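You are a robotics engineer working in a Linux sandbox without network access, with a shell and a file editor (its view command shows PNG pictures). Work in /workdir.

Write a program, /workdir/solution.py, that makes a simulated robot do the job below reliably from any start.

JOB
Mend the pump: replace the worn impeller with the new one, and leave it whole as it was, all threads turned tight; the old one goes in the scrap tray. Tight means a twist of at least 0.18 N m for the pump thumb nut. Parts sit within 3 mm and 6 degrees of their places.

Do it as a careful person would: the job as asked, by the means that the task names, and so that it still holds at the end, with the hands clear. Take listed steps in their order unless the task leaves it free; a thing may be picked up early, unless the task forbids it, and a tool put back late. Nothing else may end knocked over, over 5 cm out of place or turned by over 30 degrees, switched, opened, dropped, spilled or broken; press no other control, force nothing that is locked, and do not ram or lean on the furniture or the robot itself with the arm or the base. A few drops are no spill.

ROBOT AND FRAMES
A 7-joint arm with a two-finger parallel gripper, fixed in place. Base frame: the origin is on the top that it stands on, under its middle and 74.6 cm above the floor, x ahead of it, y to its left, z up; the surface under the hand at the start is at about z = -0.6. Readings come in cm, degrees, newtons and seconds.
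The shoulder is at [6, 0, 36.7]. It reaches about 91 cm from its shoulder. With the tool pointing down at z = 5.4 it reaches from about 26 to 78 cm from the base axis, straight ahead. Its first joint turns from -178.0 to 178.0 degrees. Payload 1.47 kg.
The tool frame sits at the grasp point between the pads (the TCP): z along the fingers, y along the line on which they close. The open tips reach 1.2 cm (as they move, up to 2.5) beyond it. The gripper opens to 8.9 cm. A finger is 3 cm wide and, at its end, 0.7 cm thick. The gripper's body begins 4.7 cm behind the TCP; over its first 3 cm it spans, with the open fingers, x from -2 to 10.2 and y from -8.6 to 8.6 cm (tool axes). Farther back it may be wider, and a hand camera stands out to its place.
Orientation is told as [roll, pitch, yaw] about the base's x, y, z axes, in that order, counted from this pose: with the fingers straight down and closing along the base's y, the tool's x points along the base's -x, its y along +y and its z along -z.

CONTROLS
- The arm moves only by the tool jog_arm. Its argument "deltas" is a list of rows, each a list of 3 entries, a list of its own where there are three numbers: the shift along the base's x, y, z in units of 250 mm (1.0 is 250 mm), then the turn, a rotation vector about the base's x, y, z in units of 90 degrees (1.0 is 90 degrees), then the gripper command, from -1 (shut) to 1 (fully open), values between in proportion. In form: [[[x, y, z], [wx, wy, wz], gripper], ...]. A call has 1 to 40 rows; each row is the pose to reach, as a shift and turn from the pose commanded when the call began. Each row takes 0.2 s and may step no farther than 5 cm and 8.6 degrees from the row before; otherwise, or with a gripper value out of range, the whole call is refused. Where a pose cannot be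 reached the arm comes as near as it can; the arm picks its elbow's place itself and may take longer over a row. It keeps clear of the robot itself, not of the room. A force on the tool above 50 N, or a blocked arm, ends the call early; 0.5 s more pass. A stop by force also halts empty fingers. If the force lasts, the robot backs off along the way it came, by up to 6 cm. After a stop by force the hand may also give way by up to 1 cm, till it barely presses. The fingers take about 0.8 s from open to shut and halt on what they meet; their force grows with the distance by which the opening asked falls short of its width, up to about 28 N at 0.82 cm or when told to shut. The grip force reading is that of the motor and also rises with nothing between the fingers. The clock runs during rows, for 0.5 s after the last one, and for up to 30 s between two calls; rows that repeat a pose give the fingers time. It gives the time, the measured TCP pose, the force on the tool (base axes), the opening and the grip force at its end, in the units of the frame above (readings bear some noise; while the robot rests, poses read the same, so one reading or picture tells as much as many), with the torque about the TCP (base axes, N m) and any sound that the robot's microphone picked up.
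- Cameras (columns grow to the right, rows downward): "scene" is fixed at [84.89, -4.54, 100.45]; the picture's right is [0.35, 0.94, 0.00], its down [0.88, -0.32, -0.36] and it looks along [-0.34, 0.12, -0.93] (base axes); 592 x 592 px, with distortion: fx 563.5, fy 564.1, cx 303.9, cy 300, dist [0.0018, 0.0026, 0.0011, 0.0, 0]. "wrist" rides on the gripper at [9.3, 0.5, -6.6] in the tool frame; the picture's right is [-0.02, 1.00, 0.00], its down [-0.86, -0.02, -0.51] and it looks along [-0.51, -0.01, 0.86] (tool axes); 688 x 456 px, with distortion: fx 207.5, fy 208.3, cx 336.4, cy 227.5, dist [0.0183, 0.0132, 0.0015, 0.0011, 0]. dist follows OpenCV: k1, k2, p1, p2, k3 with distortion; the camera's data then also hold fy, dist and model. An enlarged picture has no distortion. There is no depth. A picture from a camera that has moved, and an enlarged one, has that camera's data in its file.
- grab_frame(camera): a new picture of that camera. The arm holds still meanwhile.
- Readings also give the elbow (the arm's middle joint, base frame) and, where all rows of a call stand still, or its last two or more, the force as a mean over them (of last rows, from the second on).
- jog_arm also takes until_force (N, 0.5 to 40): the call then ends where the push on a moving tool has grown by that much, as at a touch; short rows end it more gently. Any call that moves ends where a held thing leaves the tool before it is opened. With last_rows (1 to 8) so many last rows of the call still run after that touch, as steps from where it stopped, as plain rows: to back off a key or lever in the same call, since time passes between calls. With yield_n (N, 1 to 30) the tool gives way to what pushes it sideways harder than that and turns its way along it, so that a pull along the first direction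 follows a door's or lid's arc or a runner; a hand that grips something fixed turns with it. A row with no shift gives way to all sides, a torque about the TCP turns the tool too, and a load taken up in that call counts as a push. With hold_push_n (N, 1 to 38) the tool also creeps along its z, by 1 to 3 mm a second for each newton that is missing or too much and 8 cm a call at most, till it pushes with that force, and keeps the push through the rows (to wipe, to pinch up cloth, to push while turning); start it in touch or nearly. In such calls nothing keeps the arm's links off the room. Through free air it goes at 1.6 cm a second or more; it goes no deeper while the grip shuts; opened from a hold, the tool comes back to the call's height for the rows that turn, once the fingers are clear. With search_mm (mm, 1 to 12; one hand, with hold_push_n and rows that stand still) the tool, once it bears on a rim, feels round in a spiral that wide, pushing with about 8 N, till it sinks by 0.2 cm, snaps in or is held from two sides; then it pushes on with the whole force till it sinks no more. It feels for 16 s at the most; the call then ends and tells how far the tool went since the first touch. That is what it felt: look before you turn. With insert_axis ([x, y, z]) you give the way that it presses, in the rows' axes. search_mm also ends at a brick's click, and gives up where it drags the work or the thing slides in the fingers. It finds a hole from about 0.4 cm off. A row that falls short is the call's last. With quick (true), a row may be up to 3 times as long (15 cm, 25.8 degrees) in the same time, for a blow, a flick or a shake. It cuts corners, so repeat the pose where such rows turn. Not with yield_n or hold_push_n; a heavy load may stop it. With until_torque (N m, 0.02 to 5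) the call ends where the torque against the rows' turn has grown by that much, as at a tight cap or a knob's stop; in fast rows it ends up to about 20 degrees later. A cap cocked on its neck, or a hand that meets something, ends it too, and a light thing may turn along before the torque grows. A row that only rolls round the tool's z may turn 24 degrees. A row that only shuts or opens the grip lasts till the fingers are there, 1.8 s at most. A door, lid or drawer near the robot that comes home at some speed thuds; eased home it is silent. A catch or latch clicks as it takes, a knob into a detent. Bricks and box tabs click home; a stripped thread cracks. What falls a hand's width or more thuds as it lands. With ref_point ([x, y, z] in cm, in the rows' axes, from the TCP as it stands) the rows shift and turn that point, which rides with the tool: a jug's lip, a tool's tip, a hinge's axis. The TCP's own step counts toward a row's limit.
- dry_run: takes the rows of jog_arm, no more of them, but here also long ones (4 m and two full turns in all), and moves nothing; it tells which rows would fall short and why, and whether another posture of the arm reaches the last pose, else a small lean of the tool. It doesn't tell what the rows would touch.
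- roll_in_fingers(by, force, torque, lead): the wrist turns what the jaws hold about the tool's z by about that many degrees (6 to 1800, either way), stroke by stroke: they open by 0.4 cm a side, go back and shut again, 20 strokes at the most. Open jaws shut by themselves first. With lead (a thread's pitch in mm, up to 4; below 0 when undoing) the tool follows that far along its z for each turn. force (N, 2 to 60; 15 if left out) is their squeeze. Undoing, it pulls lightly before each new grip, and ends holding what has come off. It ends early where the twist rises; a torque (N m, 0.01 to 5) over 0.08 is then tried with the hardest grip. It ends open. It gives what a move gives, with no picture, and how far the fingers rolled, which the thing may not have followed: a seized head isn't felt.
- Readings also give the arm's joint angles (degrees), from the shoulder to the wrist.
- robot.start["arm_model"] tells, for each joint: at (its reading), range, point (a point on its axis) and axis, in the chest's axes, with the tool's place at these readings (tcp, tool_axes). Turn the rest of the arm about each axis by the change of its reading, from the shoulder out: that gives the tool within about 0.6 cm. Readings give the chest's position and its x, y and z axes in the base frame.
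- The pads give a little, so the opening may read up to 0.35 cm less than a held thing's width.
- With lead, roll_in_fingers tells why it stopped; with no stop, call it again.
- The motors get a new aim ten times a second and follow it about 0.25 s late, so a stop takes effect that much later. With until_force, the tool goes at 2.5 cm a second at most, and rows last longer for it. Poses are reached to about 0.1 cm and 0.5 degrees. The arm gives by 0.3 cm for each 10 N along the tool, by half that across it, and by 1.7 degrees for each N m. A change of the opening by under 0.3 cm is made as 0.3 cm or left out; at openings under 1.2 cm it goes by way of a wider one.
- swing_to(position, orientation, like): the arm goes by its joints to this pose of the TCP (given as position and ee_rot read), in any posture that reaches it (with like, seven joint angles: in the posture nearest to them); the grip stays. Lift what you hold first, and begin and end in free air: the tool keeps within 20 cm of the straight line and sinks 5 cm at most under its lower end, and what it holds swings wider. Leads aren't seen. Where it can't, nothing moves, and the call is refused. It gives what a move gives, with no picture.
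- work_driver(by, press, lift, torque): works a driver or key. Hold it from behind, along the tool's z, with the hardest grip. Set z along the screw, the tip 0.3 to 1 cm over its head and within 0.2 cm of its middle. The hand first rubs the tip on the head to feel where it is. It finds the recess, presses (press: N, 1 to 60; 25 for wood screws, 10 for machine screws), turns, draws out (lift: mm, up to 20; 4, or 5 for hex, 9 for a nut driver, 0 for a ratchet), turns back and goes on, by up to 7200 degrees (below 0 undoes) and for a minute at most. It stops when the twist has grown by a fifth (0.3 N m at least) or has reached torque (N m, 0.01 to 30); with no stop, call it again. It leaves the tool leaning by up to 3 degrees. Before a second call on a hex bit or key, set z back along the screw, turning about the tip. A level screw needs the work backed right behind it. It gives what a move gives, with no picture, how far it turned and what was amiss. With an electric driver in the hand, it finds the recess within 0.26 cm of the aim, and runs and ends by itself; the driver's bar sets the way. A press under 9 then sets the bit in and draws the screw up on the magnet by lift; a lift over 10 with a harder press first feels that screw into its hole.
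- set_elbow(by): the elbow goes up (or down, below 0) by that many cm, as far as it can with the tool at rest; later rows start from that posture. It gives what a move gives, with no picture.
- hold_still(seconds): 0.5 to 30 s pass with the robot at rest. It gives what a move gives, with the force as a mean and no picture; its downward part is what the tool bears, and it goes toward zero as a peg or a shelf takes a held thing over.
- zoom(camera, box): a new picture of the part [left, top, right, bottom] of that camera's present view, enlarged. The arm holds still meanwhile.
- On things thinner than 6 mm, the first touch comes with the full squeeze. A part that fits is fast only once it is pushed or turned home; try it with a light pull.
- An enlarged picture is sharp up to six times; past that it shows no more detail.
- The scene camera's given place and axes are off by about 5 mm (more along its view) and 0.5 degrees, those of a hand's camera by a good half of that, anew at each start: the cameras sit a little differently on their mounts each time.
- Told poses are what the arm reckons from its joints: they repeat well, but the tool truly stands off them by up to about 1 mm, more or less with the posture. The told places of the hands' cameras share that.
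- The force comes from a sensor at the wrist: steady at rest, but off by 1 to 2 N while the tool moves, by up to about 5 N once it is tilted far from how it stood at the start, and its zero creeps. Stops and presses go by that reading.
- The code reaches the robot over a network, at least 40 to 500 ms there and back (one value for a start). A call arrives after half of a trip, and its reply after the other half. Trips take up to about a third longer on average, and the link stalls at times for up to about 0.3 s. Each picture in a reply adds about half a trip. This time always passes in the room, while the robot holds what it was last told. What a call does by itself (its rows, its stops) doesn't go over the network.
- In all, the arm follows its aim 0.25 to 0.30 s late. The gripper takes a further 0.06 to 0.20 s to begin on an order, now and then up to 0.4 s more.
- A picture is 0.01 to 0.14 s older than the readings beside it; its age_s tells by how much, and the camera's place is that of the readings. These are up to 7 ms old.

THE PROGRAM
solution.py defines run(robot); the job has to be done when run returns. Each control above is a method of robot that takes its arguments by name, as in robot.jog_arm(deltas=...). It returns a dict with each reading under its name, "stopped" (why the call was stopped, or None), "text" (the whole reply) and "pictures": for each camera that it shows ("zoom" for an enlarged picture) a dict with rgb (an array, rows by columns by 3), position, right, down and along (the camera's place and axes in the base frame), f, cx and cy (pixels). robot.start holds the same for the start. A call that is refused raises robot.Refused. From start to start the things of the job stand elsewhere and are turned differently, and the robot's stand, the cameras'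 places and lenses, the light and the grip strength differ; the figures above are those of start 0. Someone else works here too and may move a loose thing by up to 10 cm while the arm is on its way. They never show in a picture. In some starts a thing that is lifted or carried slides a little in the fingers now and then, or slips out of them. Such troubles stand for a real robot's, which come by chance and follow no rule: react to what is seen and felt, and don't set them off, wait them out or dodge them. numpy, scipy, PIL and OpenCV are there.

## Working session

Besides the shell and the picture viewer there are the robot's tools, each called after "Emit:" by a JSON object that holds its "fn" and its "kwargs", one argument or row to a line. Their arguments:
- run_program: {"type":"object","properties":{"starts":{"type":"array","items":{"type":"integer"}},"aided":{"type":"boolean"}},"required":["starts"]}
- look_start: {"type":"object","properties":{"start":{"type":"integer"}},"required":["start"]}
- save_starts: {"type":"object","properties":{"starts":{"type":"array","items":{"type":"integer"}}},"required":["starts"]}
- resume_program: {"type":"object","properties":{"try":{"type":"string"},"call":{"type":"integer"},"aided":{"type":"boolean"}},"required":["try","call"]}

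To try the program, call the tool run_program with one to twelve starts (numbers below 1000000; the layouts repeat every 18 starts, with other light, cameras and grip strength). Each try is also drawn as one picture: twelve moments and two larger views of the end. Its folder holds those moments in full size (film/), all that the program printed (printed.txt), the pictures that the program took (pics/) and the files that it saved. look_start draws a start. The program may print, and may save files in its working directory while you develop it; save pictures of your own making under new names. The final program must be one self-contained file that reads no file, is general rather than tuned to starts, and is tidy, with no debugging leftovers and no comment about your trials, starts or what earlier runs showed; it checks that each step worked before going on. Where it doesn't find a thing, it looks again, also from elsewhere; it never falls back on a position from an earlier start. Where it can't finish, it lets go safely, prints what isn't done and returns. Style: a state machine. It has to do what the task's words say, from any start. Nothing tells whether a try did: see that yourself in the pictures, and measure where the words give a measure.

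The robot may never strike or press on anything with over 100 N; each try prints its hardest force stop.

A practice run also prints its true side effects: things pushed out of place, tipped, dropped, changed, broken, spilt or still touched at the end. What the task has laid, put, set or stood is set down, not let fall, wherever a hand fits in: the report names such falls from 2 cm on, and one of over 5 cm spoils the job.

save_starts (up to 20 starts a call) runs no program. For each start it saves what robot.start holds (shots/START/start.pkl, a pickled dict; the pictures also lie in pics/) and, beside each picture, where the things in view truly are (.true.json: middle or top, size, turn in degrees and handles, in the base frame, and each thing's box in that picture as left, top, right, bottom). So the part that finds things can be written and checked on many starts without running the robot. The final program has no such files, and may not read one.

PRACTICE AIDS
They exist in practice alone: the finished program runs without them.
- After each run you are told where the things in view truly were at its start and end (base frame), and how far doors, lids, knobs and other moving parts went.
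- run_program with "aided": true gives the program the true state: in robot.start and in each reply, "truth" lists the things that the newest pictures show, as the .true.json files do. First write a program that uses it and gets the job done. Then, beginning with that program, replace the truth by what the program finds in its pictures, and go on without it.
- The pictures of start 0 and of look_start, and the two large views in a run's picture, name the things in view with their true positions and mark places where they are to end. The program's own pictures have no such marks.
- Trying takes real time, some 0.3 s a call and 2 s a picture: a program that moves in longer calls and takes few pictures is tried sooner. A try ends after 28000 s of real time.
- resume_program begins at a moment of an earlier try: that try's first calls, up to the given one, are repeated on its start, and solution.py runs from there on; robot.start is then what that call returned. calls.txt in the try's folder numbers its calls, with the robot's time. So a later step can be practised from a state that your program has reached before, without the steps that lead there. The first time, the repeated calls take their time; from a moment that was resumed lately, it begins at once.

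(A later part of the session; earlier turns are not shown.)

```bash
cd /workdir && cat src/10_vision.py
```

```text
# ---------------------------------------------------------------- geometry

UP = np.array([0.0, 0.0, 1.0])


def wrap(angle, period=360.0):
    return (angle + period / 2) % period - period / 2


def turn(vector):
    """Rotation matrix of a rotation vector in degrees."""
    return Rotation.from_rotvec(vector, degrees=True).as_matrix()


def heading(angle):
    angle = np.radians(angle)
    return np.array([np.cos(angle), np.sin(angle), 0 * angle]).T


def azimuth(vector):
    return np.degrees(np.arctan2(vector[1], vector[0]))


def at_height(point, z):
    return np.array([point[0], point[1], z], float)


def apart(a, b):
    """Distance as seen from above."""
    return np.linalg.norm(np.asarray(a)[..., :2] - np.asarray(b)[..., :2], axis=-1)


def unit(vectors):
    return vectors / np.maximum(np.linalg.norm(vectors, axis=-1, keepdims=True), 1e-9)


class Pose:
    """Place, turn and size of a thing; score is the share of its edges that were seen."""

    def __init__(self, at, rot=np.eye(3), size=1.0, score=0.0):
        self.at, self.rot, self.size, self.score = np.array(at, float), rot, size, score

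    def world(self, points):
        return self.at + self.size * np.asarray(points, float) @ self.rot.T

    def local(self, points):
        return (points - self.at) @ self.rot / self.size

    def carry(self, inner):
        """The pose of something that is given in this pose's frame."""
        return Pose(self.world(inner.at), self.rot @ inner.rot, self.size * inner.size)

    def relative(self, outer):
        return Pose(self.local(outer.at), self.rot.T @ outer.rot, outer.size / self.size)

    def shifted(self, shift):
        return Pose(self.at + shift, self.rot, self.size)

    @property
    def yaw(self):
        return azimuth(self.rot[:, 0])

    @property
    def tilt(self):
        return np.degrees(np.arccos(np.clip(self.rot[2, 2], -1, 1)))


# ---------------------------------------------------------------- shapes

class Solid:
    """An upright prism. Its edges: t(op), b(ottom), s(ide), h(ole), r(ounded top)."""

    def __init__(self, low, high, at, edges):
        self.low, self.high, self.at, self.edges = low, high, at_height(at, 0), edges

    def placed(self, x, z):
        solid = copy.copy(self)
        solid.low, solid.high, solid.at = self.low + z, self.high + z, self.at + [x, 0, 0]
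        return solid

    def gap(self, x, y, z):
        return np.maximum(self.level_gap(x - self.at[0], y - self.at[1]), np.maximum(self.low - z, z - self.high))

    def contours(self, eye):
        """The edges that depend on where the eye is, as points, outward normals and tangents."""
        return ()


class Drum(Solid):
    """A cylinder, or with a bore a tube."""

    def __init__(self, radius, low, high, bore=0.0, at=(0, 0), edges="tbsh"):
        super().__init__(low, high, at, edges)
        self.radius, self.bore = radius, bore

    def level_gap(self, x, y):
        distance = np.sqrt(x * x + y * y)
        return np.maximum(distance - self.radius, self.bore - distance) if self.bore else distance - self.radius

    def outlines(self):
        for radius, sign in ((self.radius, 1), (self.bore, -1)):
            if radius and (sign > 0 or "h" in self.edges):
                out = heading(np.linspace(0, 360, int(14 + 12 * radius), endpoint=False))
                yield self.at + radius * out, sign * out

    def contours(self, eye):
        facing = azimuth(eye - self.at)
        graze = np.degrees(np.arccos(self.radius / max(apart(eye, self.at), self.radius)))
        if "s" in self.edges and graze > 45:
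            heights = np.arange(self.low + 0.15, self.high - 0.05, 0.3)[:, None]
            for out in (heading(facing + graze), heading(facing - graze)):
                yield self.at + self.radius * out + heights * UP, out + 0 * heights, UP + 0 * heights
        if "r" in self.edges:
            out = heading(facing + np.linspace(graze, 360 * (eye[2] > self.high) - graze, 16))
            yield self.at + self.radius * out + self.high * UP, out, np.cross(UP, out)


class Slab(Solid):
    """A level plate, or with a wall thickness a frame."""

    def __init__(self, half_x, half_y, low, high, wall=None, yaw=0.0, at=(0, 0), edges="tb"):
        super().__init__(low, high, at, edges)
        self.half, self.wall, self.yaw = np.array([half_x, half_y]), wall, yaw

    def level_gap(self, x, y):
        cos, sin, _ = heading(self.yaw)
        gap = np.maximum(abs(cos * x + sin * y) - self.half[0], abs(cos * y - sin * x) - self.half[1])
        return np.maximum(gap, -gap - self.wall) if self.wall else gap

    def outlines(self):
        for inset, sign in ((0, 1), (self.wall, -1))[:2 if self.wall else 1]:
            half = self.half - inset
            for side in range(4):
                out, along = heading(self.yaw + 90 * side), heading(self.yaw + 90 * side + 90)
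                length = half[1 - side % 2] - 0.3
                steps = np.linspace(-length, length, int(2 + 3 * length) * int(length > 0))[:, None]
                yield self.at + half[side % 2] * out + steps * along, sign * out + 0 * steps


class Shape:
    """A union of drums and slabs that knows which of its edges an eye can see."""

    RAY_STEPS = np.concatenate([np.geomspace(0.05, 1, 10), np.arange(1.25, 12, 0.3)])

    def __init__(self, *solids):
        self.solids, self.rims = solids, []
        for solid in solids:
            for name, z, inward in (("t", solid.high, -UP), ("b", solid.low, UP)):
                for points, out in solid.outlines() if name in solid.edges else ():
                    points = points + z * UP
                    beside, beyond, across = (self.gap(points + 0.02 * way) >= 0
                                              for way in (out + inward, -out - inward, out - inward))
                    bare = beside & (beyond == across)
                    self.rims.append((points[bare], out[bare], np.cross(UP, out[bare])))
        self.corners = np.concatenate([points + z * UP for solid in solids
                                       for points, _ in solid.outlines() for z in (solid.low, solid.high)])
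        self.height, self.radius = self.corners[:, 2].max(), apart(self.corners, (0, 0)).max()
        self.middle = UP * self.height / 2

    def gap(self, points):
        """About how far the points are from the shape; below zero inside it."""
        x, y, z = np.moveaxis(points, -1, 0).copy()
        return np.min([solid.gap(x, y, z) for solid in self.solids], axis=0)

    def edges(self, pose, view):
        """Points and tangents, in the base frame, of the edges that the view shows."""
        eye = pose.local(view.origin)
        contours = [contour for solid in self.solids for contour in solid.contours(eye)]
        points, out, tangents = (np.concatenate(part) for part in zip(*self.rims, *contours))
        steps = self.RAY_STEPS[self.RAY_STEPS < self.height + 2 * self.radius, None]
        rays = (points + 0.02 * out)[:, None] + unit(eye - points)[:, None] * steps
        seen = (self.gap(rays) >= 0).all(axis=1) & ~view.hides(pose.world(points))
        return pose.world(points[seen]), tangents[seen] @ pose.rot.T

    def resting(self, point, rot, size):
        """The pose, turned so, with the middle over the point and the lowest corner at its height."""
        pose = Pose(np.zeros(3), rot, size)
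        return pose.shifted(point - at_height(pose.world(self.middle), pose.world(self.corners)[:, 2].min()))


#SHAPES

# ---------------------------------------------------------------- vision

class View:
    """A picture with its camera. mount corrects the camera: a shift and a turn in its own axes."""

    def __init__(self, picture, mount=None, tool=None, opening=0.0):
        self.focal = np.array([picture["f"], picture.get("fy", picture["f"])], float)
        self.centre = np.array([picture["cx"], picture["cy"]], float) - PIXEL_MIDDLE
        rgb = np.ascontiguousarray(picture["rgb"])
        if picture.get("dist") is not None:
            matrix = np.diag([*self.focal, 1.0])
            matrix[:2, 2] = self.centre
            rgb = cv2.undistort(rgb, matrix, np.array(picture["dist"], float))
        self.rgb = rgb.astype(np.float32)
        self.tone = cv2.GaussianBlur(np.log(self.rgb + 25), (0, 0), 0.8)
        self.extent = np.array(rgb.shape[1::-1])
        self.told = (np.array(picture["position"], float),
                     np.array([picture[k] for k in ("right", "down", "along")], float))
        self.tool, self.opening, self.screens = tool, opening, []
        self.correct(np.zeros(6) if mount is None else mount)

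    def correct(self, mount):
        origin, axes = self.told
        self.mount = mount
        self.origin, self.axes = origin + mount[:3] @ axes, turn(mount[3:]) @ axes

    def project(self, points):
        seen = (points - self.origin) @ self.axes.T
        return self.centre + self.focal * seen[..., :2] / np.maximum(seen[..., 2:], 0.5)

    def pixels_per_cm(self, point):
        return self.focal[0] / max((point - self.origin) @ self.axes[2], 3.0)

    def shows(self, pixels, margin=3):
        return ((pixels > margin) & (pixels < self.extent - 1 - margin)).all(axis=-1)

    def hides(self, points):
        """Which points lie behind the fingers."""
        if self.tool is None:
            return np.zeros(len(points), bool)
        eye, seen = self.tool.local(self.origin), self.tool.local(points)
        shares = np.clip((np.linspace(-1.7, 1.7, 9) - eye[0]) / np.minimum(seen[:, :1] - eye[0], -1e-3), 0, 1)
        x, y, z = np.moveaxis(eye + shares[..., None] * (seen - eye)[:, None], -1, 0)
        back, out = tip_length(self.opening) + 0.1 - z, abs(y) - self.opening / 2
        return ((back > 0) & (abs(x) < 1.71) & (out > -0.06) & (out < 0.9 + 0.45 * back)).any(axis=1)

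    def screen_heights(self, points):
        """The height at which the ray through each point first meets one of the screens (shape and pose)."""
        heights = np.full(points.shape[:-1], -50.0)
        for shape, pose in self.screens:
            ranges = np.linalg.norm(pose.world(shape.middle) - self.origin) + np.arange(-9, 9, 0.2)[:, None]
            rays = self.origin + unit(points - self.origin)[..., None, :] * ranges
            inside = shape.gap(pose.local(rays) * [0.97, 0.97, 1]) < 0
            heights = np.where(inside, rays[..., 2], heights[..., None]).max(axis=-1)
        return heights


def sample(image, pixels):
    pixels = pixels.astype(np.float32)
    return cv2.remap(image, pixels[..., 0], pixels[..., 1], cv2.INTER_LINEAR,
                     borderMode=cv2.BORDER_REPLICATE)


def level_grid(middle, reach, step):
    ticks = step * np.arange(-int(reach / step), int(reach / step) + 1)
    x, y = np.meshgrid(ticks, ticks)
    return middle + np.dstack([x, y, 0 * x])


class Plan:
    """The directions of a picture's edges, whatever their contrast, laid on a level grid."""

    def __init__(self, view, middle, reach, step):
        self.view, self.middle, self.step = view, middle, step
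        pixels = view.project(level_grid(middle, reach, step))
        smooth = cv2.GaussianBlur(view.tone, (0, 0), 0.4 * step * view.pixels_per_cm(middle))
        plan = cv2.GaussianBlur(sample(smooth, pixels), (0, 0), 0.6)
        slope = (cv2.Scharr(plan, -1, 1, 0) + 1j * cv2.Scharr(plan, -1, 0, 1)) / 32
        power = (abs(slope) ** 2).mean(axis=2)
        floor = 0.5 * cv2.GaussianBlur(power, (0, 0), 2.5) + 0.012 ** 2
        self.field = ((slope ** 2).mean(axis=2) / (power + floor) * view.shows(pixels)).astype(np.complex64)
        self.screened = cv2.resize(view.screen_heights(level_grid(middle, reach, reach / 40.5)), self.field.shape,
                                   interpolation=cv2.INTER_NEAREST_EXACT)

    def cells(self, points):
        eye = self.view.origin
        flat = eye + (points - eye) * (eye[2] - self.middle[2]) / np.maximum(eye[2] - points[:, 2:], 1.0)
        return (flat - self.middle)[:, :2] / self.step + len(self.field) // 2

    def votes(self, shape, pose, half):
        """For each edge point its direction and, for shifts of up to half cells, its support and whether it shows."""
        points, tangents = shape.edges(pose, self.view)
        cells = self.cells(points)
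        ways = -(unit(self.cells(points + 0.05 * tangents) - cells) @ [1, -1j]).astype(np.complex64) ** 2
        u, v = np.clip(np.rint(cells).astype(int) - half, 0, len(self.field) - 2 * half - 1).T
        field, shown = (sliding_window_view(layer, (2 * half + 1,) * 2)[v, u]
                        for layer in (self.field, self.screened < pose.world(shape.middle)[2]))
        return ways, (field * ways[:, None, None]).real * shown, shown


def agreement(plans, shape, pose, half):
    """How well the shifted shape's edges agree with the pictures. Edges that all run one way count little."""
    ways, support, shown = map(np.concatenate, zip(*(plan.votes(shape, pose, half) for plan in plans)))
    total, *one_sided = np.tensordot([abs(ways), ways.real, ways.imag], support, 1)
    return (total - 0.6 * np.hypot(*one_sided)) / np.maximum(shown.sum(axis=0), max(0.4 * len(ways), 20))


def search(views, shape, guesses, reach, step, count=1):
    """Slides each guessed pose sideways by up to reach and gives the best matches that differ."""
    middle = guesses[0].world(shape.middle)
    plans = [Plan(view, middle, reach + 1.3 * shape.radius + 0.6 * shape.height + 3, step) for view in views]
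    tiles = int(np.ceil(reach / max(0.14 * (views[0].origin[2] - middle[2]), 2.0)))
    half = int(np.ceil((int(reach / step) + 0.5) / tiles - 0.5))
    offsets = (np.arange(tiles) - (tiles - 1) / 2) * (2 * half + 1) * step
    found, best = [], []
    for guess, dx, dy in itertools.product(guesses, offsets, offsets):
        pose = guess.shifted([dx, dy, 0])
        scores = agreement(plans, shape, pose, half)
        for _ in range(min(count, 2)):
            v, u = np.unravel_index(scores.argmax(), scores.shape)
            found.append(pose.shifted([(u - half) * step, (v - half) * step, 0]))
            found[-1].score = float(scores[v, u])
            cv2.circle(scores, (int(u), int(v)), int(1.5 / step), -1.0, -1)
    for pose in sorted(found, key=lambda p: -p.score):
        if len(best) < count and all(apart(pose.at, other.at) > 1.5 or pose.relative(other).tilt > 35 for other in best):
            best.append(pose)
    return best


def match_edges(view, shape, pose, window):
    """Pairs the shape's edge points with edges of the picture that lie within window (cm)."""
    points, tangents = shape.edges(pose, view)
    inside = view.shows(view.project(points), 6) & (view.screen_heights(points) < points[:, 2] + 0.3)
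    points, tangents = points[inside], tangents[inside]
    if not len(points):
        return None
    pixels = view.project(points)
    along = unit(view.project(points + 0.05 * tangents) - pixels)
    across = along[:, ::-1] * [1, -1]
    density = view.pixels_per_cm(points.mean(axis=0))
    width = max(window * density, 1.8)
    offsets = np.arange(-np.ceil(width) - 2, np.ceil(width) + 2.1, 0.5)
    line = pixels[:, None] + across[:, None] * offsets[:, None]
    spread = np.clip(0.035 * density, 0.5, 2.5)
    behind, here, ahead = (sample(view.tone, line + k * spread * along[:, None]) for k in (-1, 0, 1))
    profile = (behind + here + ahead) / 3
    slope = np.sqrt(((profile[:, 4:] - profile[:, :-4]) ** 2).mean(axis=2)) / 2
    skew = np.sqrt(((ahead - behind)[:, 3:-3] ** 2).mean(axis=2)) / (2 * spread)
    left, mid, right, offsets = slope[:, :-2], slope[:, 1:-1], slope[:, 2:], offsets[3:-3]
    peak = (mid >= left) & (mid > right) & (mid > 0.014) & (skew < 0.5 * mid + 0.004)
    merit = peak * np.sqrt(np.minimum(mid, 0.1)) * np.exp(-(offsets / width) ** 2)
    pick = np.arange(len(points)), merit.argmax(axis=1)
    bend = np.minimum(left[pick] - 2 * mid[pick] + right[pick], -1e-6)
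    shift = offsets[pick[1]] + 0.25 * (left[pick] - right[pick]) / bend
    good = merit[pick] > 0
    return SimpleNamespace(
        view=view, points=pose.local(points[good]), across=across[good], tried=len(points),
        pixels=(pixels + shift[:, None] * across)[good], noise=max(0.5, 0.014 * density),
        weight=np.sqrt(np.minimum(mid[pick][good] / 0.05, 1)))


def misfit(match, pose):
    error = match.view.project(pose.world(match.points)) - match.pixels
    return (error * match.across).sum(axis=1) / match.noise


def hits(match, pose):
    """The weight of the edges that fit, with the picture shifted by as much as the camera may be off."""
    shifts = level_grid(np.zeros(3), 4, 1).reshape(-1, 3)[:, :2]
    return ((abs(misfit(match, pose) + shifts @ match.across.T) < 2) @ match.weight).max()


def slack(xy=0.0, z=0.0, tilt=0.0, yaw=0.0, size=0.0, mount=(0.0, 0.0)):
    """How far each unknown of a fit is expected to be off; zero holds it fixed."""
    return np.array([xy, xy, z, tilt, tilt, yaw, size] + [mount[0]] * 3 + [mount[1]] * 3)


def solve(matches, shape, guess, freedom, start=None):
    """Least squares on matched edges. Gives the pose and the values of the unknowns."""
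    free = freedom > 0

    def apply(values):
        change = np.zeros(len(freedom))
        change[free] = values * freedom[free]
        for match in matches if free[7] else ():
            match.view.correct(change[7:])
        rot, size = guess.rot @ turn(change[3:6]), guess.size * (1 + change[6])
        return Pose(guess.world(shape.middle) + change[:3] - size * rot @ shape.middle, rot, size)

    def residuals(values):
        pose = apply(values)
        errors = np.concatenate([misfit(match, pose) for match in matches])
        softened = np.sign(errors) * 2 * np.sqrt(np.log1p(errors ** 2 / 4))
        return np.concatenate([softened * np.concatenate([m.weight for m in matches]), values])

    values = least_squares(residuals, np.zeros(free.sum()) if start is None else start,
                           method="lm", max_nfev=300, xtol=1e-4, ftol=1e-5).x
    return apply(values), values


def refine(views, shape, guess, freedom, windows=(0.2, 0.1, 0.05)):
    """Fits the shape to the edges of the pictures, in ever narrower windows."""
    pose, values = guess, None
    for window in windows:
        matches = [m for m in (match_edges(view, shape, pose, window) for view in views) if m]
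        if sum(len(m.points) for m in matches) < 8:
            return guess.shifted(0)
        pose, values = solve(matches, shape, guess, freedom, values)
    pose.score = sum(hits(m, pose) for m in matches) / max(sum(m.tried for m in matches) + 16 * (len(views) - 1), 16)
    return pose


def spot(views, shape, guesses, reach, freedom, count=1):
    """Search and fit in one: the matches within reach of the guesses, the best first."""
    step = max(0.07, np.sqrt(reach) / 23, 1 / views[0].pixels_per_cm(guesses[0].at))
    fits = []
    for rough in search(views, shape, guesses, reach, step, count):
        fit = refine(views, shape, rough, freedom, np.geomspace(2 * step, 0.05, 4))
        fit.score = (fit.score + min(1.3 * rough.score, 1)) / 2 if count > 1 else fit.score
        fits.append(fit)
    return sorted(fits, key=lambda pose: -pose.score)


def best_of(poses):
    return max(poses, key=lambda pose: pose.score)


def spun(pose, angles):
    """The pose turned about its own axis by each of the angles."""
    return [Pose(pose.at, pose.rot @ turn(UP * angle), pose.size) for angle in angles]


def tilted(tilts, spacing):
    """Turns that tip an upright thing by each of the tilts to all sides, about spacing apart."""
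    counts = [max(round(360 * np.sin(np.radians(tilt)) / spacing), 1) for tilt in tilts]
    return [turn(UP * 360 * k / count) @ turn([0, tilt, 0]) for tilt, count in zip(tilts, counts) for k in range(count)]


def calibrate(views, guess):
    """Finds the shut pump's pose and size together with the error of the hand camera's mount."""
    matches = []
    guesses = [pose.shifted(UP * z) for pose in spun(guess, (-2, 0, 2)) for z in (-1.6, -0.8, 0, 0.8, 1.6)]
    for view in views:
        rough = search([view], SHUT_PUMP, guesses, 2.0, 0.1)[0]
        pose = refine([view], SHUT_PUMP, rough, slack(xy=0.5, z=1, tilt=0.5, yaw=3), (0.3, 0.2, 0.1, 0.05))
        if pose.score > SEEN:
            matches.append(match_edges(view, SHUT_PUMP, pose, 0.05))
            matches[-1].noise *= 5
    if len(matches) < len(views):
        return guess.shifted(0), views[0].mount
    freedom = slack(xy=2, z=0.4, yaw=3, size=0.05, mount=(0.3, 0.4))
    pose, _ = solve(matches, SHUT_PUMP, guess, freedom)
    pose = refine(views, SHUT_PUMP_BUT_NUTS, pose, freedom, (0.1, 0.05, 0.04))
    return pose, views[0].mount


class TableMap:
    """How far each place around the pump is from anything that is not bare table top."""

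    STEP, REACH = 0.25, 56

    def __init__(self, view, pump, known):
        """known lists the place and radius of each thing whose height is known."""
        self.middle = pump.at
        grid = level_grid(pump.at, self.REACH, self.STEP)
        pixels = view.project(grid)
        plan = sample(cv2.medianBlur(view.rgb.astype(np.uint8), 5), pixels)
        tone = cv2.GaussianBlur(np.log(plan.astype(np.float32) + 12), (0, 0), 1.0)
        hue = np.diff(tone, axis=2) * [1.5, 1.0]
        distance = apart(grid, pump.at)
        around = (distance > 11) & (distance < 22) & view.shows(pixels)
        strange = np.linalg.norm(hue - np.median(hue[around], axis=0), axis=2) > 0.3
        steps = np.sqrt(sum(np.gradient(np.dstack([0.4 * tone, hue]), axis=k) ** 2 for k in (0, 1)).sum(axis=2))
        taken = (strange | (steps > 0.06) | ~view.shows(pixels)).astype(np.uint8)
        _, patches, sizes, _ = cv2.connectedComponentsWithStats(taken)
        taken[sizes[patches, cv2.CC_STAT_AREA] < 40] = 0
        _, regions = cv2.connectedComponents(1 - cv2.dilate(taken, np.ones((3, 3), np.uint8)))
        share = np.bincount(regions[around], minlength=regions.max() + 1) / around.sum()
        bare = ((regions > 0) & (share[regions] > 0.08)).astype(np.uint8)
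        bare = cv2.morphologyEx(bare, cv2.MORPH_CLOSE, np.ones((7, 7), np.uint8))
        familiar = bare | np.any([apart(grid, at) < radius for at, radius in known], axis=0)
        whole = cv2.fillConvexPoly(np.zeros_like(bare), cv2.convexHull(cv2.findNonZero(familiar)), 1)
        self.maps = [cv2.distanceTransform(mask, cv2.DIST_L2, 5) * self.STEP for mask in (bare, familiar, whole)]

    def room(self, points, layer=0):
        cells = (points[..., :2] - self.middle[:2] + self.REACH) / self.STEP
        return sample(self.maps[layer], cells.reshape(1, -1, 2)).reshape(points.shape[:-1])

    def headroom(self, points):
        """How far the points are, as seen from above, from things of unknown height."""
        return self.room(points, layer=1)

    def inland(self, points):
        """How far the points are from the table's edge."""
        return self.room(points, layer=2)
```

```bash
cd /workdir && cat src/20_arm.py src/25_bench.py
```

```text
# ---------------------------------------------------------------- arm

POINTING_DOWN = np.diag([-1.0, 1.0, -1.0])
SHOULDER = np.array([6.0, 0.0, 36.7])
STAND = Shape(Slab(13.7, 22.0, 0.0, 10.2))
WIDE_OPEN = 8.9
FINGER_HALF_WIDTH = 1.5
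PLAY = 0.8                      # by how much the open fingers are wider than the thing between them
STANDOFF = 6.0                  # from how far the tool goes at a thing along its own axis
GIVE, SIDE_GIVE = 0.035, 0.025  # cm for each N on the tool
# Balls that cover the hand behind the fingers: middle in the tool frame, and radius.
HAND = np.array([[9.3, 0, -7.5, 2.7], [5, 0, -7.3, 2.6], *([0, y, -7.3, 2.6] for y in (-6, -2, 2, 6)),
                 [0, -2.5, -12, 4], [0, 2.5, -12, 4], [0, 0, -18, 4.5], [0, 0, -24.7, 5.5]])


class Trouble(Exception):
    """A step did not work out."""


class OutOfReach(Trouble):
    """The arm's joints do not allow a move."""


class Slipped(Trouble):
    """The held part has left the fingers."""


def tip_length(opening):
    """How far the fingertips, which swing on links, reach beyond the TCP."""
    return np.sqrt(5.5 ** 2 - (opening / 2 - 0.9) ** 2) - 3.004


def finger_room(width, play=PLAY):
    """Points, in the tool frame, that fill the room the fingers need to take a thing so wide."""
    x, side, back, share = np.meshgrid(np.linspace(-FINGER_HALF_WIDTH, FINGER_HALF_WIDTH, 9), (-1, 1),
                                       (0, 0.4, 0.8, 1.3, 2, 3, 4, 5), (0, 0.5, 1))
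    y = side * (width / 2 + 0.15 + share * (play / 2 + 0.55 + 0.1 * back ** 2))
    return np.stack([x, y, tip_length(width) - back], axis=-1).reshape(-1, 3)


def bearing(point):
    return azimuth(point - SHOULDER)


def stance(at, yaw, lean=0.0):
    """A tool pose that points down but for a lean about the line on which the fingers close."""
    return Pose(at, turn(UP * yaw) @ turn([0, lean, 0]) @ POINTING_DOWN)


def rolled(at, angle=0.0):
    """The upright tool pose with the last joint at this angle from the middle of its range."""
    return stance(at, bearing(at) + 180 + angle)


def roll(tool):
    return wrap(azimuth(tool.rot[:, 1]) + 90 - bearing(tool.at))


def leaning(tool):
    return tool.tilt < 173


def raised(tool, z):
    return Pose(at_height(tool.at, z), tool.rot)


def backed(tool, distance=STANDOFF):
    return tool.shifted(-distance * tool.rot[:, 2])


def wrist(tool):
    along, outward = tool.rot[:, 2], heading(bearing(tool.at))
    return tool.at - 24.7 * along - 7.6 * unit(outward - along * (outward @ along))


def hand_balls(tool):
    return np.array([*tool.world(HAND[:, :3]), wrist(tool)]), np.array([*HAND[:, 3], 6.5])


def reachable(tool):
    return 15.5 < np.linalg.norm(wrist(tool) - SHOULDER) < 63.5 and abs(roll(tool)) < 155


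def within_reach(point):
    """The nearest point over which the upright tool can roll freely."""
    return at_height(SHOULDER + np.clip(apart(point, SHOULDER), 27, 66) * heading(bearing(point)), point[2])


def upright(tool):
    """The pose from which the tool leans into this one."""
    return stance(within_reach(tool.at), azimuth(tool.rot[:, 1]) - 90)


def crossing(start, end):
    """The corners of a way that leans only on the spot, as leaning while rolling winds the wrist up."""
    return [start, *(upright(tool) for tool in (start, end) if leaning(tool)), end]


def turn_between(start, end):
    return Rotation.from_matrix(end @ start.T).as_rotvec(degrees=True)


def line(start, end, pace, turning=7.0):
    """The poses, one for each row, of a straight move that keeps the last joint within its range."""
    spin = bearing(end.at) + roll(end) - bearing(start.at) - roll(start)
    tip = turn_between(start.rot, turn(-UP * spin) @ end.rot)
    rows = max(np.linalg.norm(end.at - start.at) / pace, np.linalg.norm([spin, *tip]) / turning, 1)
    return [Pose(start.at + t * (end.at - start.at), turn(UP * t * spin) @ turn(t * tip) @ start.rot)
            for t in np.linspace(0, 1, int(np.ceil(rows - 1e-6)) + 1)[1:]]


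def path(corners, *paces):
    return [pose for start, end in zip(corners, corners[1:]) for pose in line(start, end, *paces)]


class Arm:
    """Moves, grips and feels. tool is the measured pose, aim the one that the robot was told."""

    def __init__(self, robot):
        self.robot = robot
        self.read(robot.start)
        self.aim, self.asked, self.idle, self.holding = self.tool, self.opening, self.force, False

    def read(self, reply):
        rot = Rotation.from_euler("xyz", reply["ee_rot"], degrees=True).as_matrix()
        self.tool = Pose(reply["position"], rot @ POINTING_DOWN)
        self.force, self.joints = np.array(reply["wrist_force"], float), reply["joint angles"]
        self.twist, self.opening = reply["ft_torque"][2], reply["gripper_width"]
        dev_reply(self, reply)  #DEV
        return reply["stopped"]

    @property
    def load(self):
        """The force on the tool, less what the sensor last read in free air."""
        return self.force - self.idle

    @property
    def contortion(self):
        """How much of the last joint's range the posture has used up, with the tool upright."""
        return abs(self.joints[6] + roll(self.tool))

    def rows(self, poses):
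        rows, last = [], np.zeros(3)
        for pose in poses:
            vector = turn_between(self.aim.rot, pose.rot)
            if np.linalg.norm(vector - last) > 180:
                vector *= 1 - 360 / np.linalg.norm(vector)
            last = vector
            rows.append([((pose.at - self.aim.at) / 25).tolist(), (vector / 90).tolist(),
                         float(min(2 * self.asked / WIDE_OPEN - 1, 1))])
        return rows

    def send(self, poses, **stops):
        reply = self.robot.jog_arm(deltas=self.rows(poses), **stops)
        stopped, short = self.read(reply), "out of reach" in reply["text"]
        self.aim = self.tool if stopped or short else poses[-1]
        if short and not stopped and np.linalg.norm(self.tool.at - poses[-1].at) > 0.3:
            raise OutOfReach("the arm does not reach that far")
        return stopped

    def follow(self, poses, **stops):
        """Runs through the poses. Gives the reason if the robot stopped on the way."""
        opening, stopped = self.opening, None
        while poses and not stopped:
            stopped, poses = self.send(poses[:40], **stops), poses[40:]
        if self.holding and self.opening < opening - 0.3:
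            self.send([self.aim] * 4)
        if self.holding and self.opening < 0.5:
            self.holding = False
            raise Slipped("it slipped out of the fingers")
        return stopped

    def arrive(self, poses, **stops):
        """Runs through the poses, which lie in free air, and checks that the last one is reached."""
        stopped = self.follow(poses, **stops)
        error = self.tool.at - poses[-1].at
        if stopped or np.linalg.norm(error) > 1.0:
            self.aim = self.tool
            raise Trouble(f"the arm did not get to {poses[-1].at.round(1)}")
        self.aim = Pose(self.aim.at + error / 2, turn(turn_between(self.aim.rot, self.tool.rot) / 2) @ self.aim.rot)
        self.idle = self.force

    def move(self, *goals):
        """Goes by way of the goals, with a short rest at each."""
        self.arrive(path([self.aim, *np.repeat(goals, 2)], 2.0 if self.holding else 3.5))

    def creep(self, *goals):
        """Goes by way of the goals, slowly enough to stop at a touch."""
        self.arrive(path([self.aim, *goals], 1.5), until_force=5)

    def settle(self, goal):
        """Goes to the goal as exactly as the play of the joints allows."""
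        for _ in range(3):
            self.move(goal)
            if apart(self.tool.world(UP * 3), goal.world(UP * 3)) < 0.07:
                return

    def rise(self, z):
        if self.tool.at[2] < z - 0.5:
            self.move(raised(self.aim, z))

    def route(self, goal, z):
        """The corners of the way up to the height z and across to over the goal."""
        corners = crossing(*(raised(tool, max(tool.at[2], z)) for tool in (self.aim, goal)))
        return corners if self.aim.at[2] < z - 0.5 else corners[1:]

    def travel(self, goal, z):
        """Goes up to the height z and across, and feels its way down to the goal."""
        self.move(*self.route(goal, z))
        if goal.at[2] < z - 0.5 and self.feel(goal.at[2]):
            raise Trouble("something is in the hand's way")

    def can_travel(self, goal, z):
        """Asks the robot whether it gets to the goal, from above and at last along the tool."""
        poses = path([self.aim, *self.route(backed(goal), z), backed(goal), goal], 10, 25)
        return "fall short" not in self.robot.dry_run(deltas=self.rows(poses))["text"]

    def swing(self, at):
        """Goes by the joints to the posture with the elbow up and the last joint in the middle."""
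        self.read(self.robot.swing_to(position=at.tolist(), orientation=[0, 0, float(wrap(bearing(at) + 180))],
                                      like=[float(bearing(at)), -10, 0, 120, 0, 65, 0]))
        self.aim = rolled(at)

    def give_way(self):
        """The sideways shift that takes the side load off the tool."""
        return SIDE_GIVE * at_height(self.load, 0)

    def strain(self, rise, force, stride=0.35):
        """Goes up or down in small steps, giving way to the side. Tells whether the force held it back."""
        sign, start = np.sign(rise), self.tool.at[2]
        for _ in range(25):
            missing = force + sign * self.load[2]
            if missing <= 0:
                return True
            if sign * (self.tool.at[2] - start) >= abs(rise):
                return False
            step = UP * sign * min(max(GIVE * missing + 0.05, 0.1), stride) + self.give_way()
            self.follow([self.aim.shifted(step / 2), self.aim.shifted(step)])
        raise Trouble("the arm does not follow")

    def feel(self, z, force=3.0, pace=0.5, way=UP):
        """Goes along the way to the height z. Tells whether something held the tool back with the force."""
        sign, bearing_on, start = np.sign(z - self.tool.at[2]), False, self.aim

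        def on_way(height):
            return start.shifted(way * (height - start.at[2]) / way[2])

        while sign * (z - self.tool.at[2]) > 0:
            if not bearing_on:
                stopped = self.follow(line(start, on_way(z), pace), until_force=5)
                self.aim = on_way(self.aim.at[2])
                if not stopped and -sign * self.load[2] < 2:
                    break
            if self.strain(sign * 0.25, force):
                return True
            bearing_on, start = -sign * self.load[2] > 2, self.aim
        return False

    def ease(self):
        """Takes the load off the tool."""
        self.follow(line(self.aim, Pose(self.tool.at, self.aim.rot), 0.4))

    def spin(self, angle, lead=0.0, turning=22.5, **stops):
        """Rolls the tool by the angle, anticlockwise from above, and rises by lead for each turn."""
        start = self.aim.shifted(self.give_way())
        angles = np.linspace(0, angle, int(np.ceil(abs(angle) / turning)) + 1)
        return self.follow([Pose(start.at + UP * lead * a / 360, turn(-a * start.rot[:, 2]) @ start.rot)
                            for a in angles], **stops)

    def open(self, opening):
        self.asked, self.holding = opening, False
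        self.follow([self.aim])

    def grip(self, width, leeway=0.35):
        """Shuts the fingers on something that has to be about so wide."""
        self.open(0.0)
        self.holding = self.opening > 1 and abs(self.opening - width) < leeway
        if not self.holding:
            raise Trouble("the fingers did not get hold of it")

    def release(self):
        if not self.asked:
            self.open(self.opening + PLAY + 0.15)


# ---------------------------------------------------------------- parts and bench

ON_PUMP, IN_HAND, LOOSE, LOST, IN_TRAY = "on the pump", "in the hand", "lying loose", "not located", "in the tray"
SCREWED, PRESSED, LAID = "screwed", "pressed", "laid"
LEANS = np.arange(-30, 56, 5)  # at which the hand stays clear of the table
LOW_THINGS = 3.0               # the height of what may lie anywhere on the table
SHIFTED = 12                   # how far from a place a thing is looked for in one go


class Part:
    """A part of the pump, its seat there, and where it is now."""

    name = shape = fixing = seat_height = None
    waists = ()      # where the fingers can take it, as width, lower and upper end; the usual one first
    tip = None       # how high over its foot the fingertips are in the usual grip
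    side = 90        # its tilt when it lies on its side
    steady = None    # the tilt from which it settles back on its foot
    symmetry = None  # the turn after which it looks the same; None if it is round
    grips = 15       # the turn from one usual grip to the next
    righting = 200   # the drawback of each further move that it takes to stand it up

    def __init__(self, x=0.0, place=ON_PUMP):
        self.seat, self.place, self.pose = Pose([x, 0, self.seat_height]), place, None
        self.width = self.waists[0][0]
        self.askew = min(4.0, np.degrees(0.2 / self.shape.radius))  # the tilt with which it may be put in
        self.leaving = place == ON_PUMP  # it has yet to come off the pump
        self.fast = False                # it has been fitted and checked
        self.doubtful = False            # it may not be the right way up
        self.easy_strokes = 0            # for a nut, the strokes that are known to run free

    @property
    def core(self):
        """What of its shape looks the same however it is spun."""
        return self.shape

    @property
    def hull(self):
        """The room that it takes up."""
        return self.shape

    @property
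    def middle(self):
        return self.pose.world(self.shape.middle)

    def freedom(self, **others):
        return slack(yaw=4 if self.symmetry else 0, **others)

    def usual_grasps(self):
        at = self.pose.world(UP * self.tip) + UP * tip_length(self.width * self.pose.size)
        return [stance(at, self.pose.yaw + turned) for turned in range(0, 360, self.grips)]

    def landings(self, hold, opening):
        """For each of the LEANS, the drawback of setting the part down when it is held so."""
        ups = np.array([np.sin(np.radians(LEANS)), 0 * LEANS, -np.cos(np.radians(LEANS))])
        fingertip = tip_length(opening) * ups[2] - FINGER_HALF_WIDTH * abs(ups[0])
        drops = np.maximum((hold.world(self.shape.corners) @ ups).min(axis=0) - fingertip, 0)
        off = abs(np.degrees(np.arccos(np.clip(hold.rot[:, 2] @ ups, -1, 1))) - [[0], [self.side], [180]])
        moves = np.where(off < [[self.steady], [15], [15]], [[0], [1], [2]], 3)
        return (off + self.righting * moves).min(axis=0) + 20 * drops + 25 * drops ** 2 + 0.3 * abs(LEANS)


class Nut(Part):
    name, shape, fixing, seat_height = "thumb nut", NUT, SCREWED, NUT_Z
    waists, tip, steady = [(2.62, 0.48, 1.73)], 0.6, 17


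class Cover(Part):
    name, shape, core, fixing, seat_height = "cover", COVER, ROUND_COVER, LAID, RIM_Z
    waists, tip, side, steady = [(5.56, 0.4, 3.33), (2.78, 3.33, 6.03)], 1.1, 118, 45
    symmetry = grips = 180


class Strainer(Part):
    name, shape, fixing, seat_height = "strainer", STRAINER, LAID, STRAINER_Z
    waists, tip, side, steady = [(4.45, 0.29, 3.07), (7.6, 0.0, 0.29)], 1.1, 120, 50


class Cap(Part):
    name, shape, fixing, seat_height = "shaft cap", CAP, PRESSED, CAP_Z
    waists, tip, steady = [(1.93, 0.0, 1.45)], 0.3, 27


class Impeller(Part):
    core, hull, fixing, seat_height = ROUND_IMPELLER, SWEPT_IMPELLER, PRESSED, IMPELLER_Z
    waists, tip, side, steady = [(1.75, 0.93, 2.11), (5.76, 0.0, 0.27)], 1.12, 148, 70


class WornImpeller(Impeller):
    name, shape, righting = "worn impeller", ROUND_IMPELLER, 0


class NewImpeller(Impeller):
    name, shape, symmetry = "new impeller", IMPELLER, 60


class Bench:
    """Knows what stands where, and what room that leaves for the hand and the part being worked on."""

    def __init__(self, parts, pump, tray, table):
        self.parts, self.pump, self.tray, self.table = parts, pump, tray, table
        self.bad_spots = []

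    @property
    def floor(self):
        return self.pump.at[2]

    def pump_shape(self, kind="shape"):
        fitted = [placed(getattr(part, kind), *part.seat.at[::2]) for part in self.parts if part.place == ON_PUMP]
        return Shape(*BODY.solids, *itertools.chain(*fitted))

    def gap_from(self, part):
        """A function that tells how far points are from all known things but the part."""
        things = [(self.pump_shape("hull"), self.pump), (TRAY, self.tray), (STAND, Pose(np.zeros(3)))]
        things += [(other.hull, other.pose) for other in self.parts
                   if other is not part and other.place in (LOOSE, IN_TRAY)]
        return lambda points: np.min([shape.gap(pose.local(points)) for shape, pose in things], axis=0)

    def risks(self, part, tools):
        """For each tool pose, the drawback of having the hand there; infinite where it does not fit."""
        balls, radii = (np.array(column) for column in zip(*map(hand_balls, tools)))
        gap = self.gap_from(part)
        gaps = np.minimum(np.minimum(gap(balls), gap(balls + 3 * UP)), balls[..., 2] - self.floor)
        clearances = (gaps - radii).min(axis=1)
        doubts = np.maximum(radii + 1 - self.table.headroom(balls), 0).sum(axis=1)
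        return [abs(roll(tool)) / 40 + 8 * max(2.2 - clearance, 0) + 2 * doubt
                if clearance > 0.3 and reachable(tool) else np.inf
                for tool, clearance, doubt in zip(tools, clearances, doubts)]

    def low_way(self, part, hold, start, goal):
        """Tool poses that take the held part to over the goal, as low as what stands in between allows."""
        ends = [raised(tool, self.floor) for tool in (start, goal)]
        tools, gap = [ends[0], *path(crossing(*ends), 1.5)], self.gap_from(part)
        points = np.concatenate([HAND[:, :3], hold.world(part.hull.corners[::2]), finger_room(part.width)[::5]])
        radii, rungs = np.pad(HAND[:, 3], (0, len(points) - len(HAND))), np.arange(0, 28, 0.25)
        needs = []
        for tool in tools:
            swept = tool.world(points) + rungs[:, None, None] * UP
            gaps = np.minimum(gap(swept), swept[..., 2] - self.floor - LOW_THINGS) - radii
            needs.append(rungs[(gaps < 1.5).any(axis=1)].max() + 0.25)
        ranks = np.arange(len(tools))
        heights = (needs - 1.5 * np.maximum(abs(ranks - ranks[:, None]) - 1, 0)).max(axis=1)
        return [tool.shifted(UP * height) for tool, height in zip(tools, heights)]

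    def free_spots(self, part, elbow_room):
        """The best few places for the part on the bare table: roomy, handy and far from its edge."""
        spots, gap = level_grid(self.pump.at, 36, 1.0).reshape(-1, 3), self.gap_from(part)
        limits = [self.table.room(spots) + 1, gap(spots + 0.3 * UP), *(apart(spots, bad) - 3 for bad in self.bad_spots)]
        room = np.min(limits, axis=0) - part.shape.radius
        stretch, distance = abs(apart(spots, SHOULDER) - 46), apart(spots, self.pump.at)
        costs = apart(spots, part.middle) + 0.3 * stretch + 5 * np.maximum(elbow_room - room, 0)
        costs += 2 * np.maximum(10 - self.table.headroom(spots), 0) + 1.5 * np.maximum(33 - self.table.inland(spots), 0)
        costs[(room < 2.5) | (stretch > 18) | (distance < 16)] = np.inf
        best = []
        while len(best) < 3 and np.isfinite(costs).any():
            best.append(spots[costs.argmin()])
            costs[apart(spots, best[-1]) < 10] = np.inf
        return best

    def set_downs(self, part, hold, opening, spots):
        """The ways, as drawback and tool pose, to set the held part down on one of the spots."""
        drawbacks, options = part.landings(hold, opening), []
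        for (rank, at), choice in itertools.product(enumerate(spots), np.argsort(drawbacks)[:9]):
            tools = [stance(at, yaw, LEANS[choice]) for yaw in range(0, 360, 15)]
            tools = [tool.shifted(part.shape.resting(at, tool.carry(hold).rot, hold.size).at - tool.world(hold.at))
                     for tool in tools]
            risks = np.array(self.risks(part, tools))
            if drawbacks[choice] > part.righting > 0:
                # It will have to be turned further, so the hand needs room to lean both ways.
                across = 90 * (abs(hold.rot[1, 2]) > 0.7)
                for lean in LEANS[[0, -1]]:
                    risks += self.risks(part, [stance(at + 3 * UP, yaw + across, lean) for yaw in range(0, 360, 15)])
            options += [(drawbacks[choice] + 4 * rank + risk, tool) for risk, tool in zip(risks, tools)]
        return options

    def grasps(self, part, play=PLAY):
        """The ways, as drawback, tool pose and width, to pick the part up however it lies."""
        pose, gap, options = part.pose, self.gap_from(part), []
        axis, small = pose.rot[:, 2], part.shape.radius < FINGER_HALF_WIDTH
        turns = itertools.product(range(0, 360, 15), (-30, -20, -10, 0, 10, 20, 35, 45, 55))
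        tools = [backed(stance(part.middle, azimuth(axis) + turned, lean), 2.2) for turned, lean in turns]
        for (tool, risk), (width, low, high) in itertools.product(zip(tools, self.risks(part, tools)), part.waists):
            along = min(abs(tool.rot[:, 1] @ axis), 1.0)
            skew = np.degrees(np.arcsin(along))
            if risk == np.inf or (skew > 25 and not small):
                continue
            if skew > 45:
                low, high = 0.0, part.shape.height
            span = (width * np.sqrt(1 - along ** 2) + (high - low) * along) * pose.size
            waist, fingers = pose.world(np.linspace(low, high, 7)[:, None] * UP), finger_room(span, play)
            for drawback, grasp in sorted(self.bites(part, tool, waist, span), key=lambda bite: bite[0]):
                points = grasp.world(fingers)
                way_in = np.concatenate([backed(grasp).world(fingers[::4]) + UP * z for z in (0, 3)])
                if part.hull.gap(pose.local(points)).min() > 0.05 and gap(points).min() > play / 4 - 0.1 and gap(way_in).min() > 0.3:
                    drawback += 1.5 * min(skew, 90 - skew) + 0.3 * (180 - tool.tilt) + 10 * (width != part.width)
                    options.append((drawback + risk, grasp, span))
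                    break
        return options

    def bites(self, part, tool, waist, span):
        """The tool slid in the plane of its pads so that they cover enough of the waist, with the drawbacks."""
        tip = tip_length(span)
        for aside, depth in itertools.product(np.linspace(-1.35, 1.35, 19), (-0.2, 0.0, 0.2, 0.4, 0.65, 0.9)):
            grasp = Pose(waist[len(waist) // 2] + tool.rot @ [aside, 0, depth - tip], tool.rot)
            x, _, z = grasp.local(waist).T
            cover = np.clip(np.minimum(tip - z, FINGER_HALF_WIDTH - abs(x)), 0, 0.5).mean()
            lowest = grasp.world(UP * tip)[2] - FINGER_HALF_WIDTH * abs(tool.rot[2, 0])
            if cover > 0.06 and lowest > self.floor + 0.1:
                yield 1.5 / cover ** 2 + 3 * abs(aside) + part.landings(grasp.relative(part.pose), span).min(), grasp

    def tiles(self, point):
        """Places on the table from which to look for a thing that was last at the point, nearest first."""
        grid = level_grid(at_height(point, self.floor), 60, 1.5 * SHIFTED).reshape(-1, 3)
        grid = grid[(apart(grid, self.pump.at) < 50) & (apart(grid, SHOULDER) < 85) & (grid[:, 0] > 10)]
        return sorted(grid, key=lambda tile: apart(tile, point) + 0.2 * apart(tile, self.pump.at))

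    def in_tray(self, part):
        middle = self.tray.local(part.middle)
        return (abs(middle - TRAY.middle) < [*TRAY.solids[0].half - 2, 1.0]).all()

    def mistaken(self, part, pose):
        """Whether a match for the part is really another part, or sunk in the pump or the table."""
        corners = pose.world(part.shape.corners)
        others = [(self.pump.carry(other.seat) if other.place == ON_PUMP else other.pose).world(other.shape.middle)
                  for other in self.parts if other.place != LOST and other.shape.radius > part.shape.radius - 0.5]
        return (any(np.linalg.norm(pose.world(part.shape.middle) - other) < 1.2 for other in others)
                or min(BODY.gap(self.pump.local(corners)).min(), corners[:, 2].min() - self.floor) < -0.38)
```

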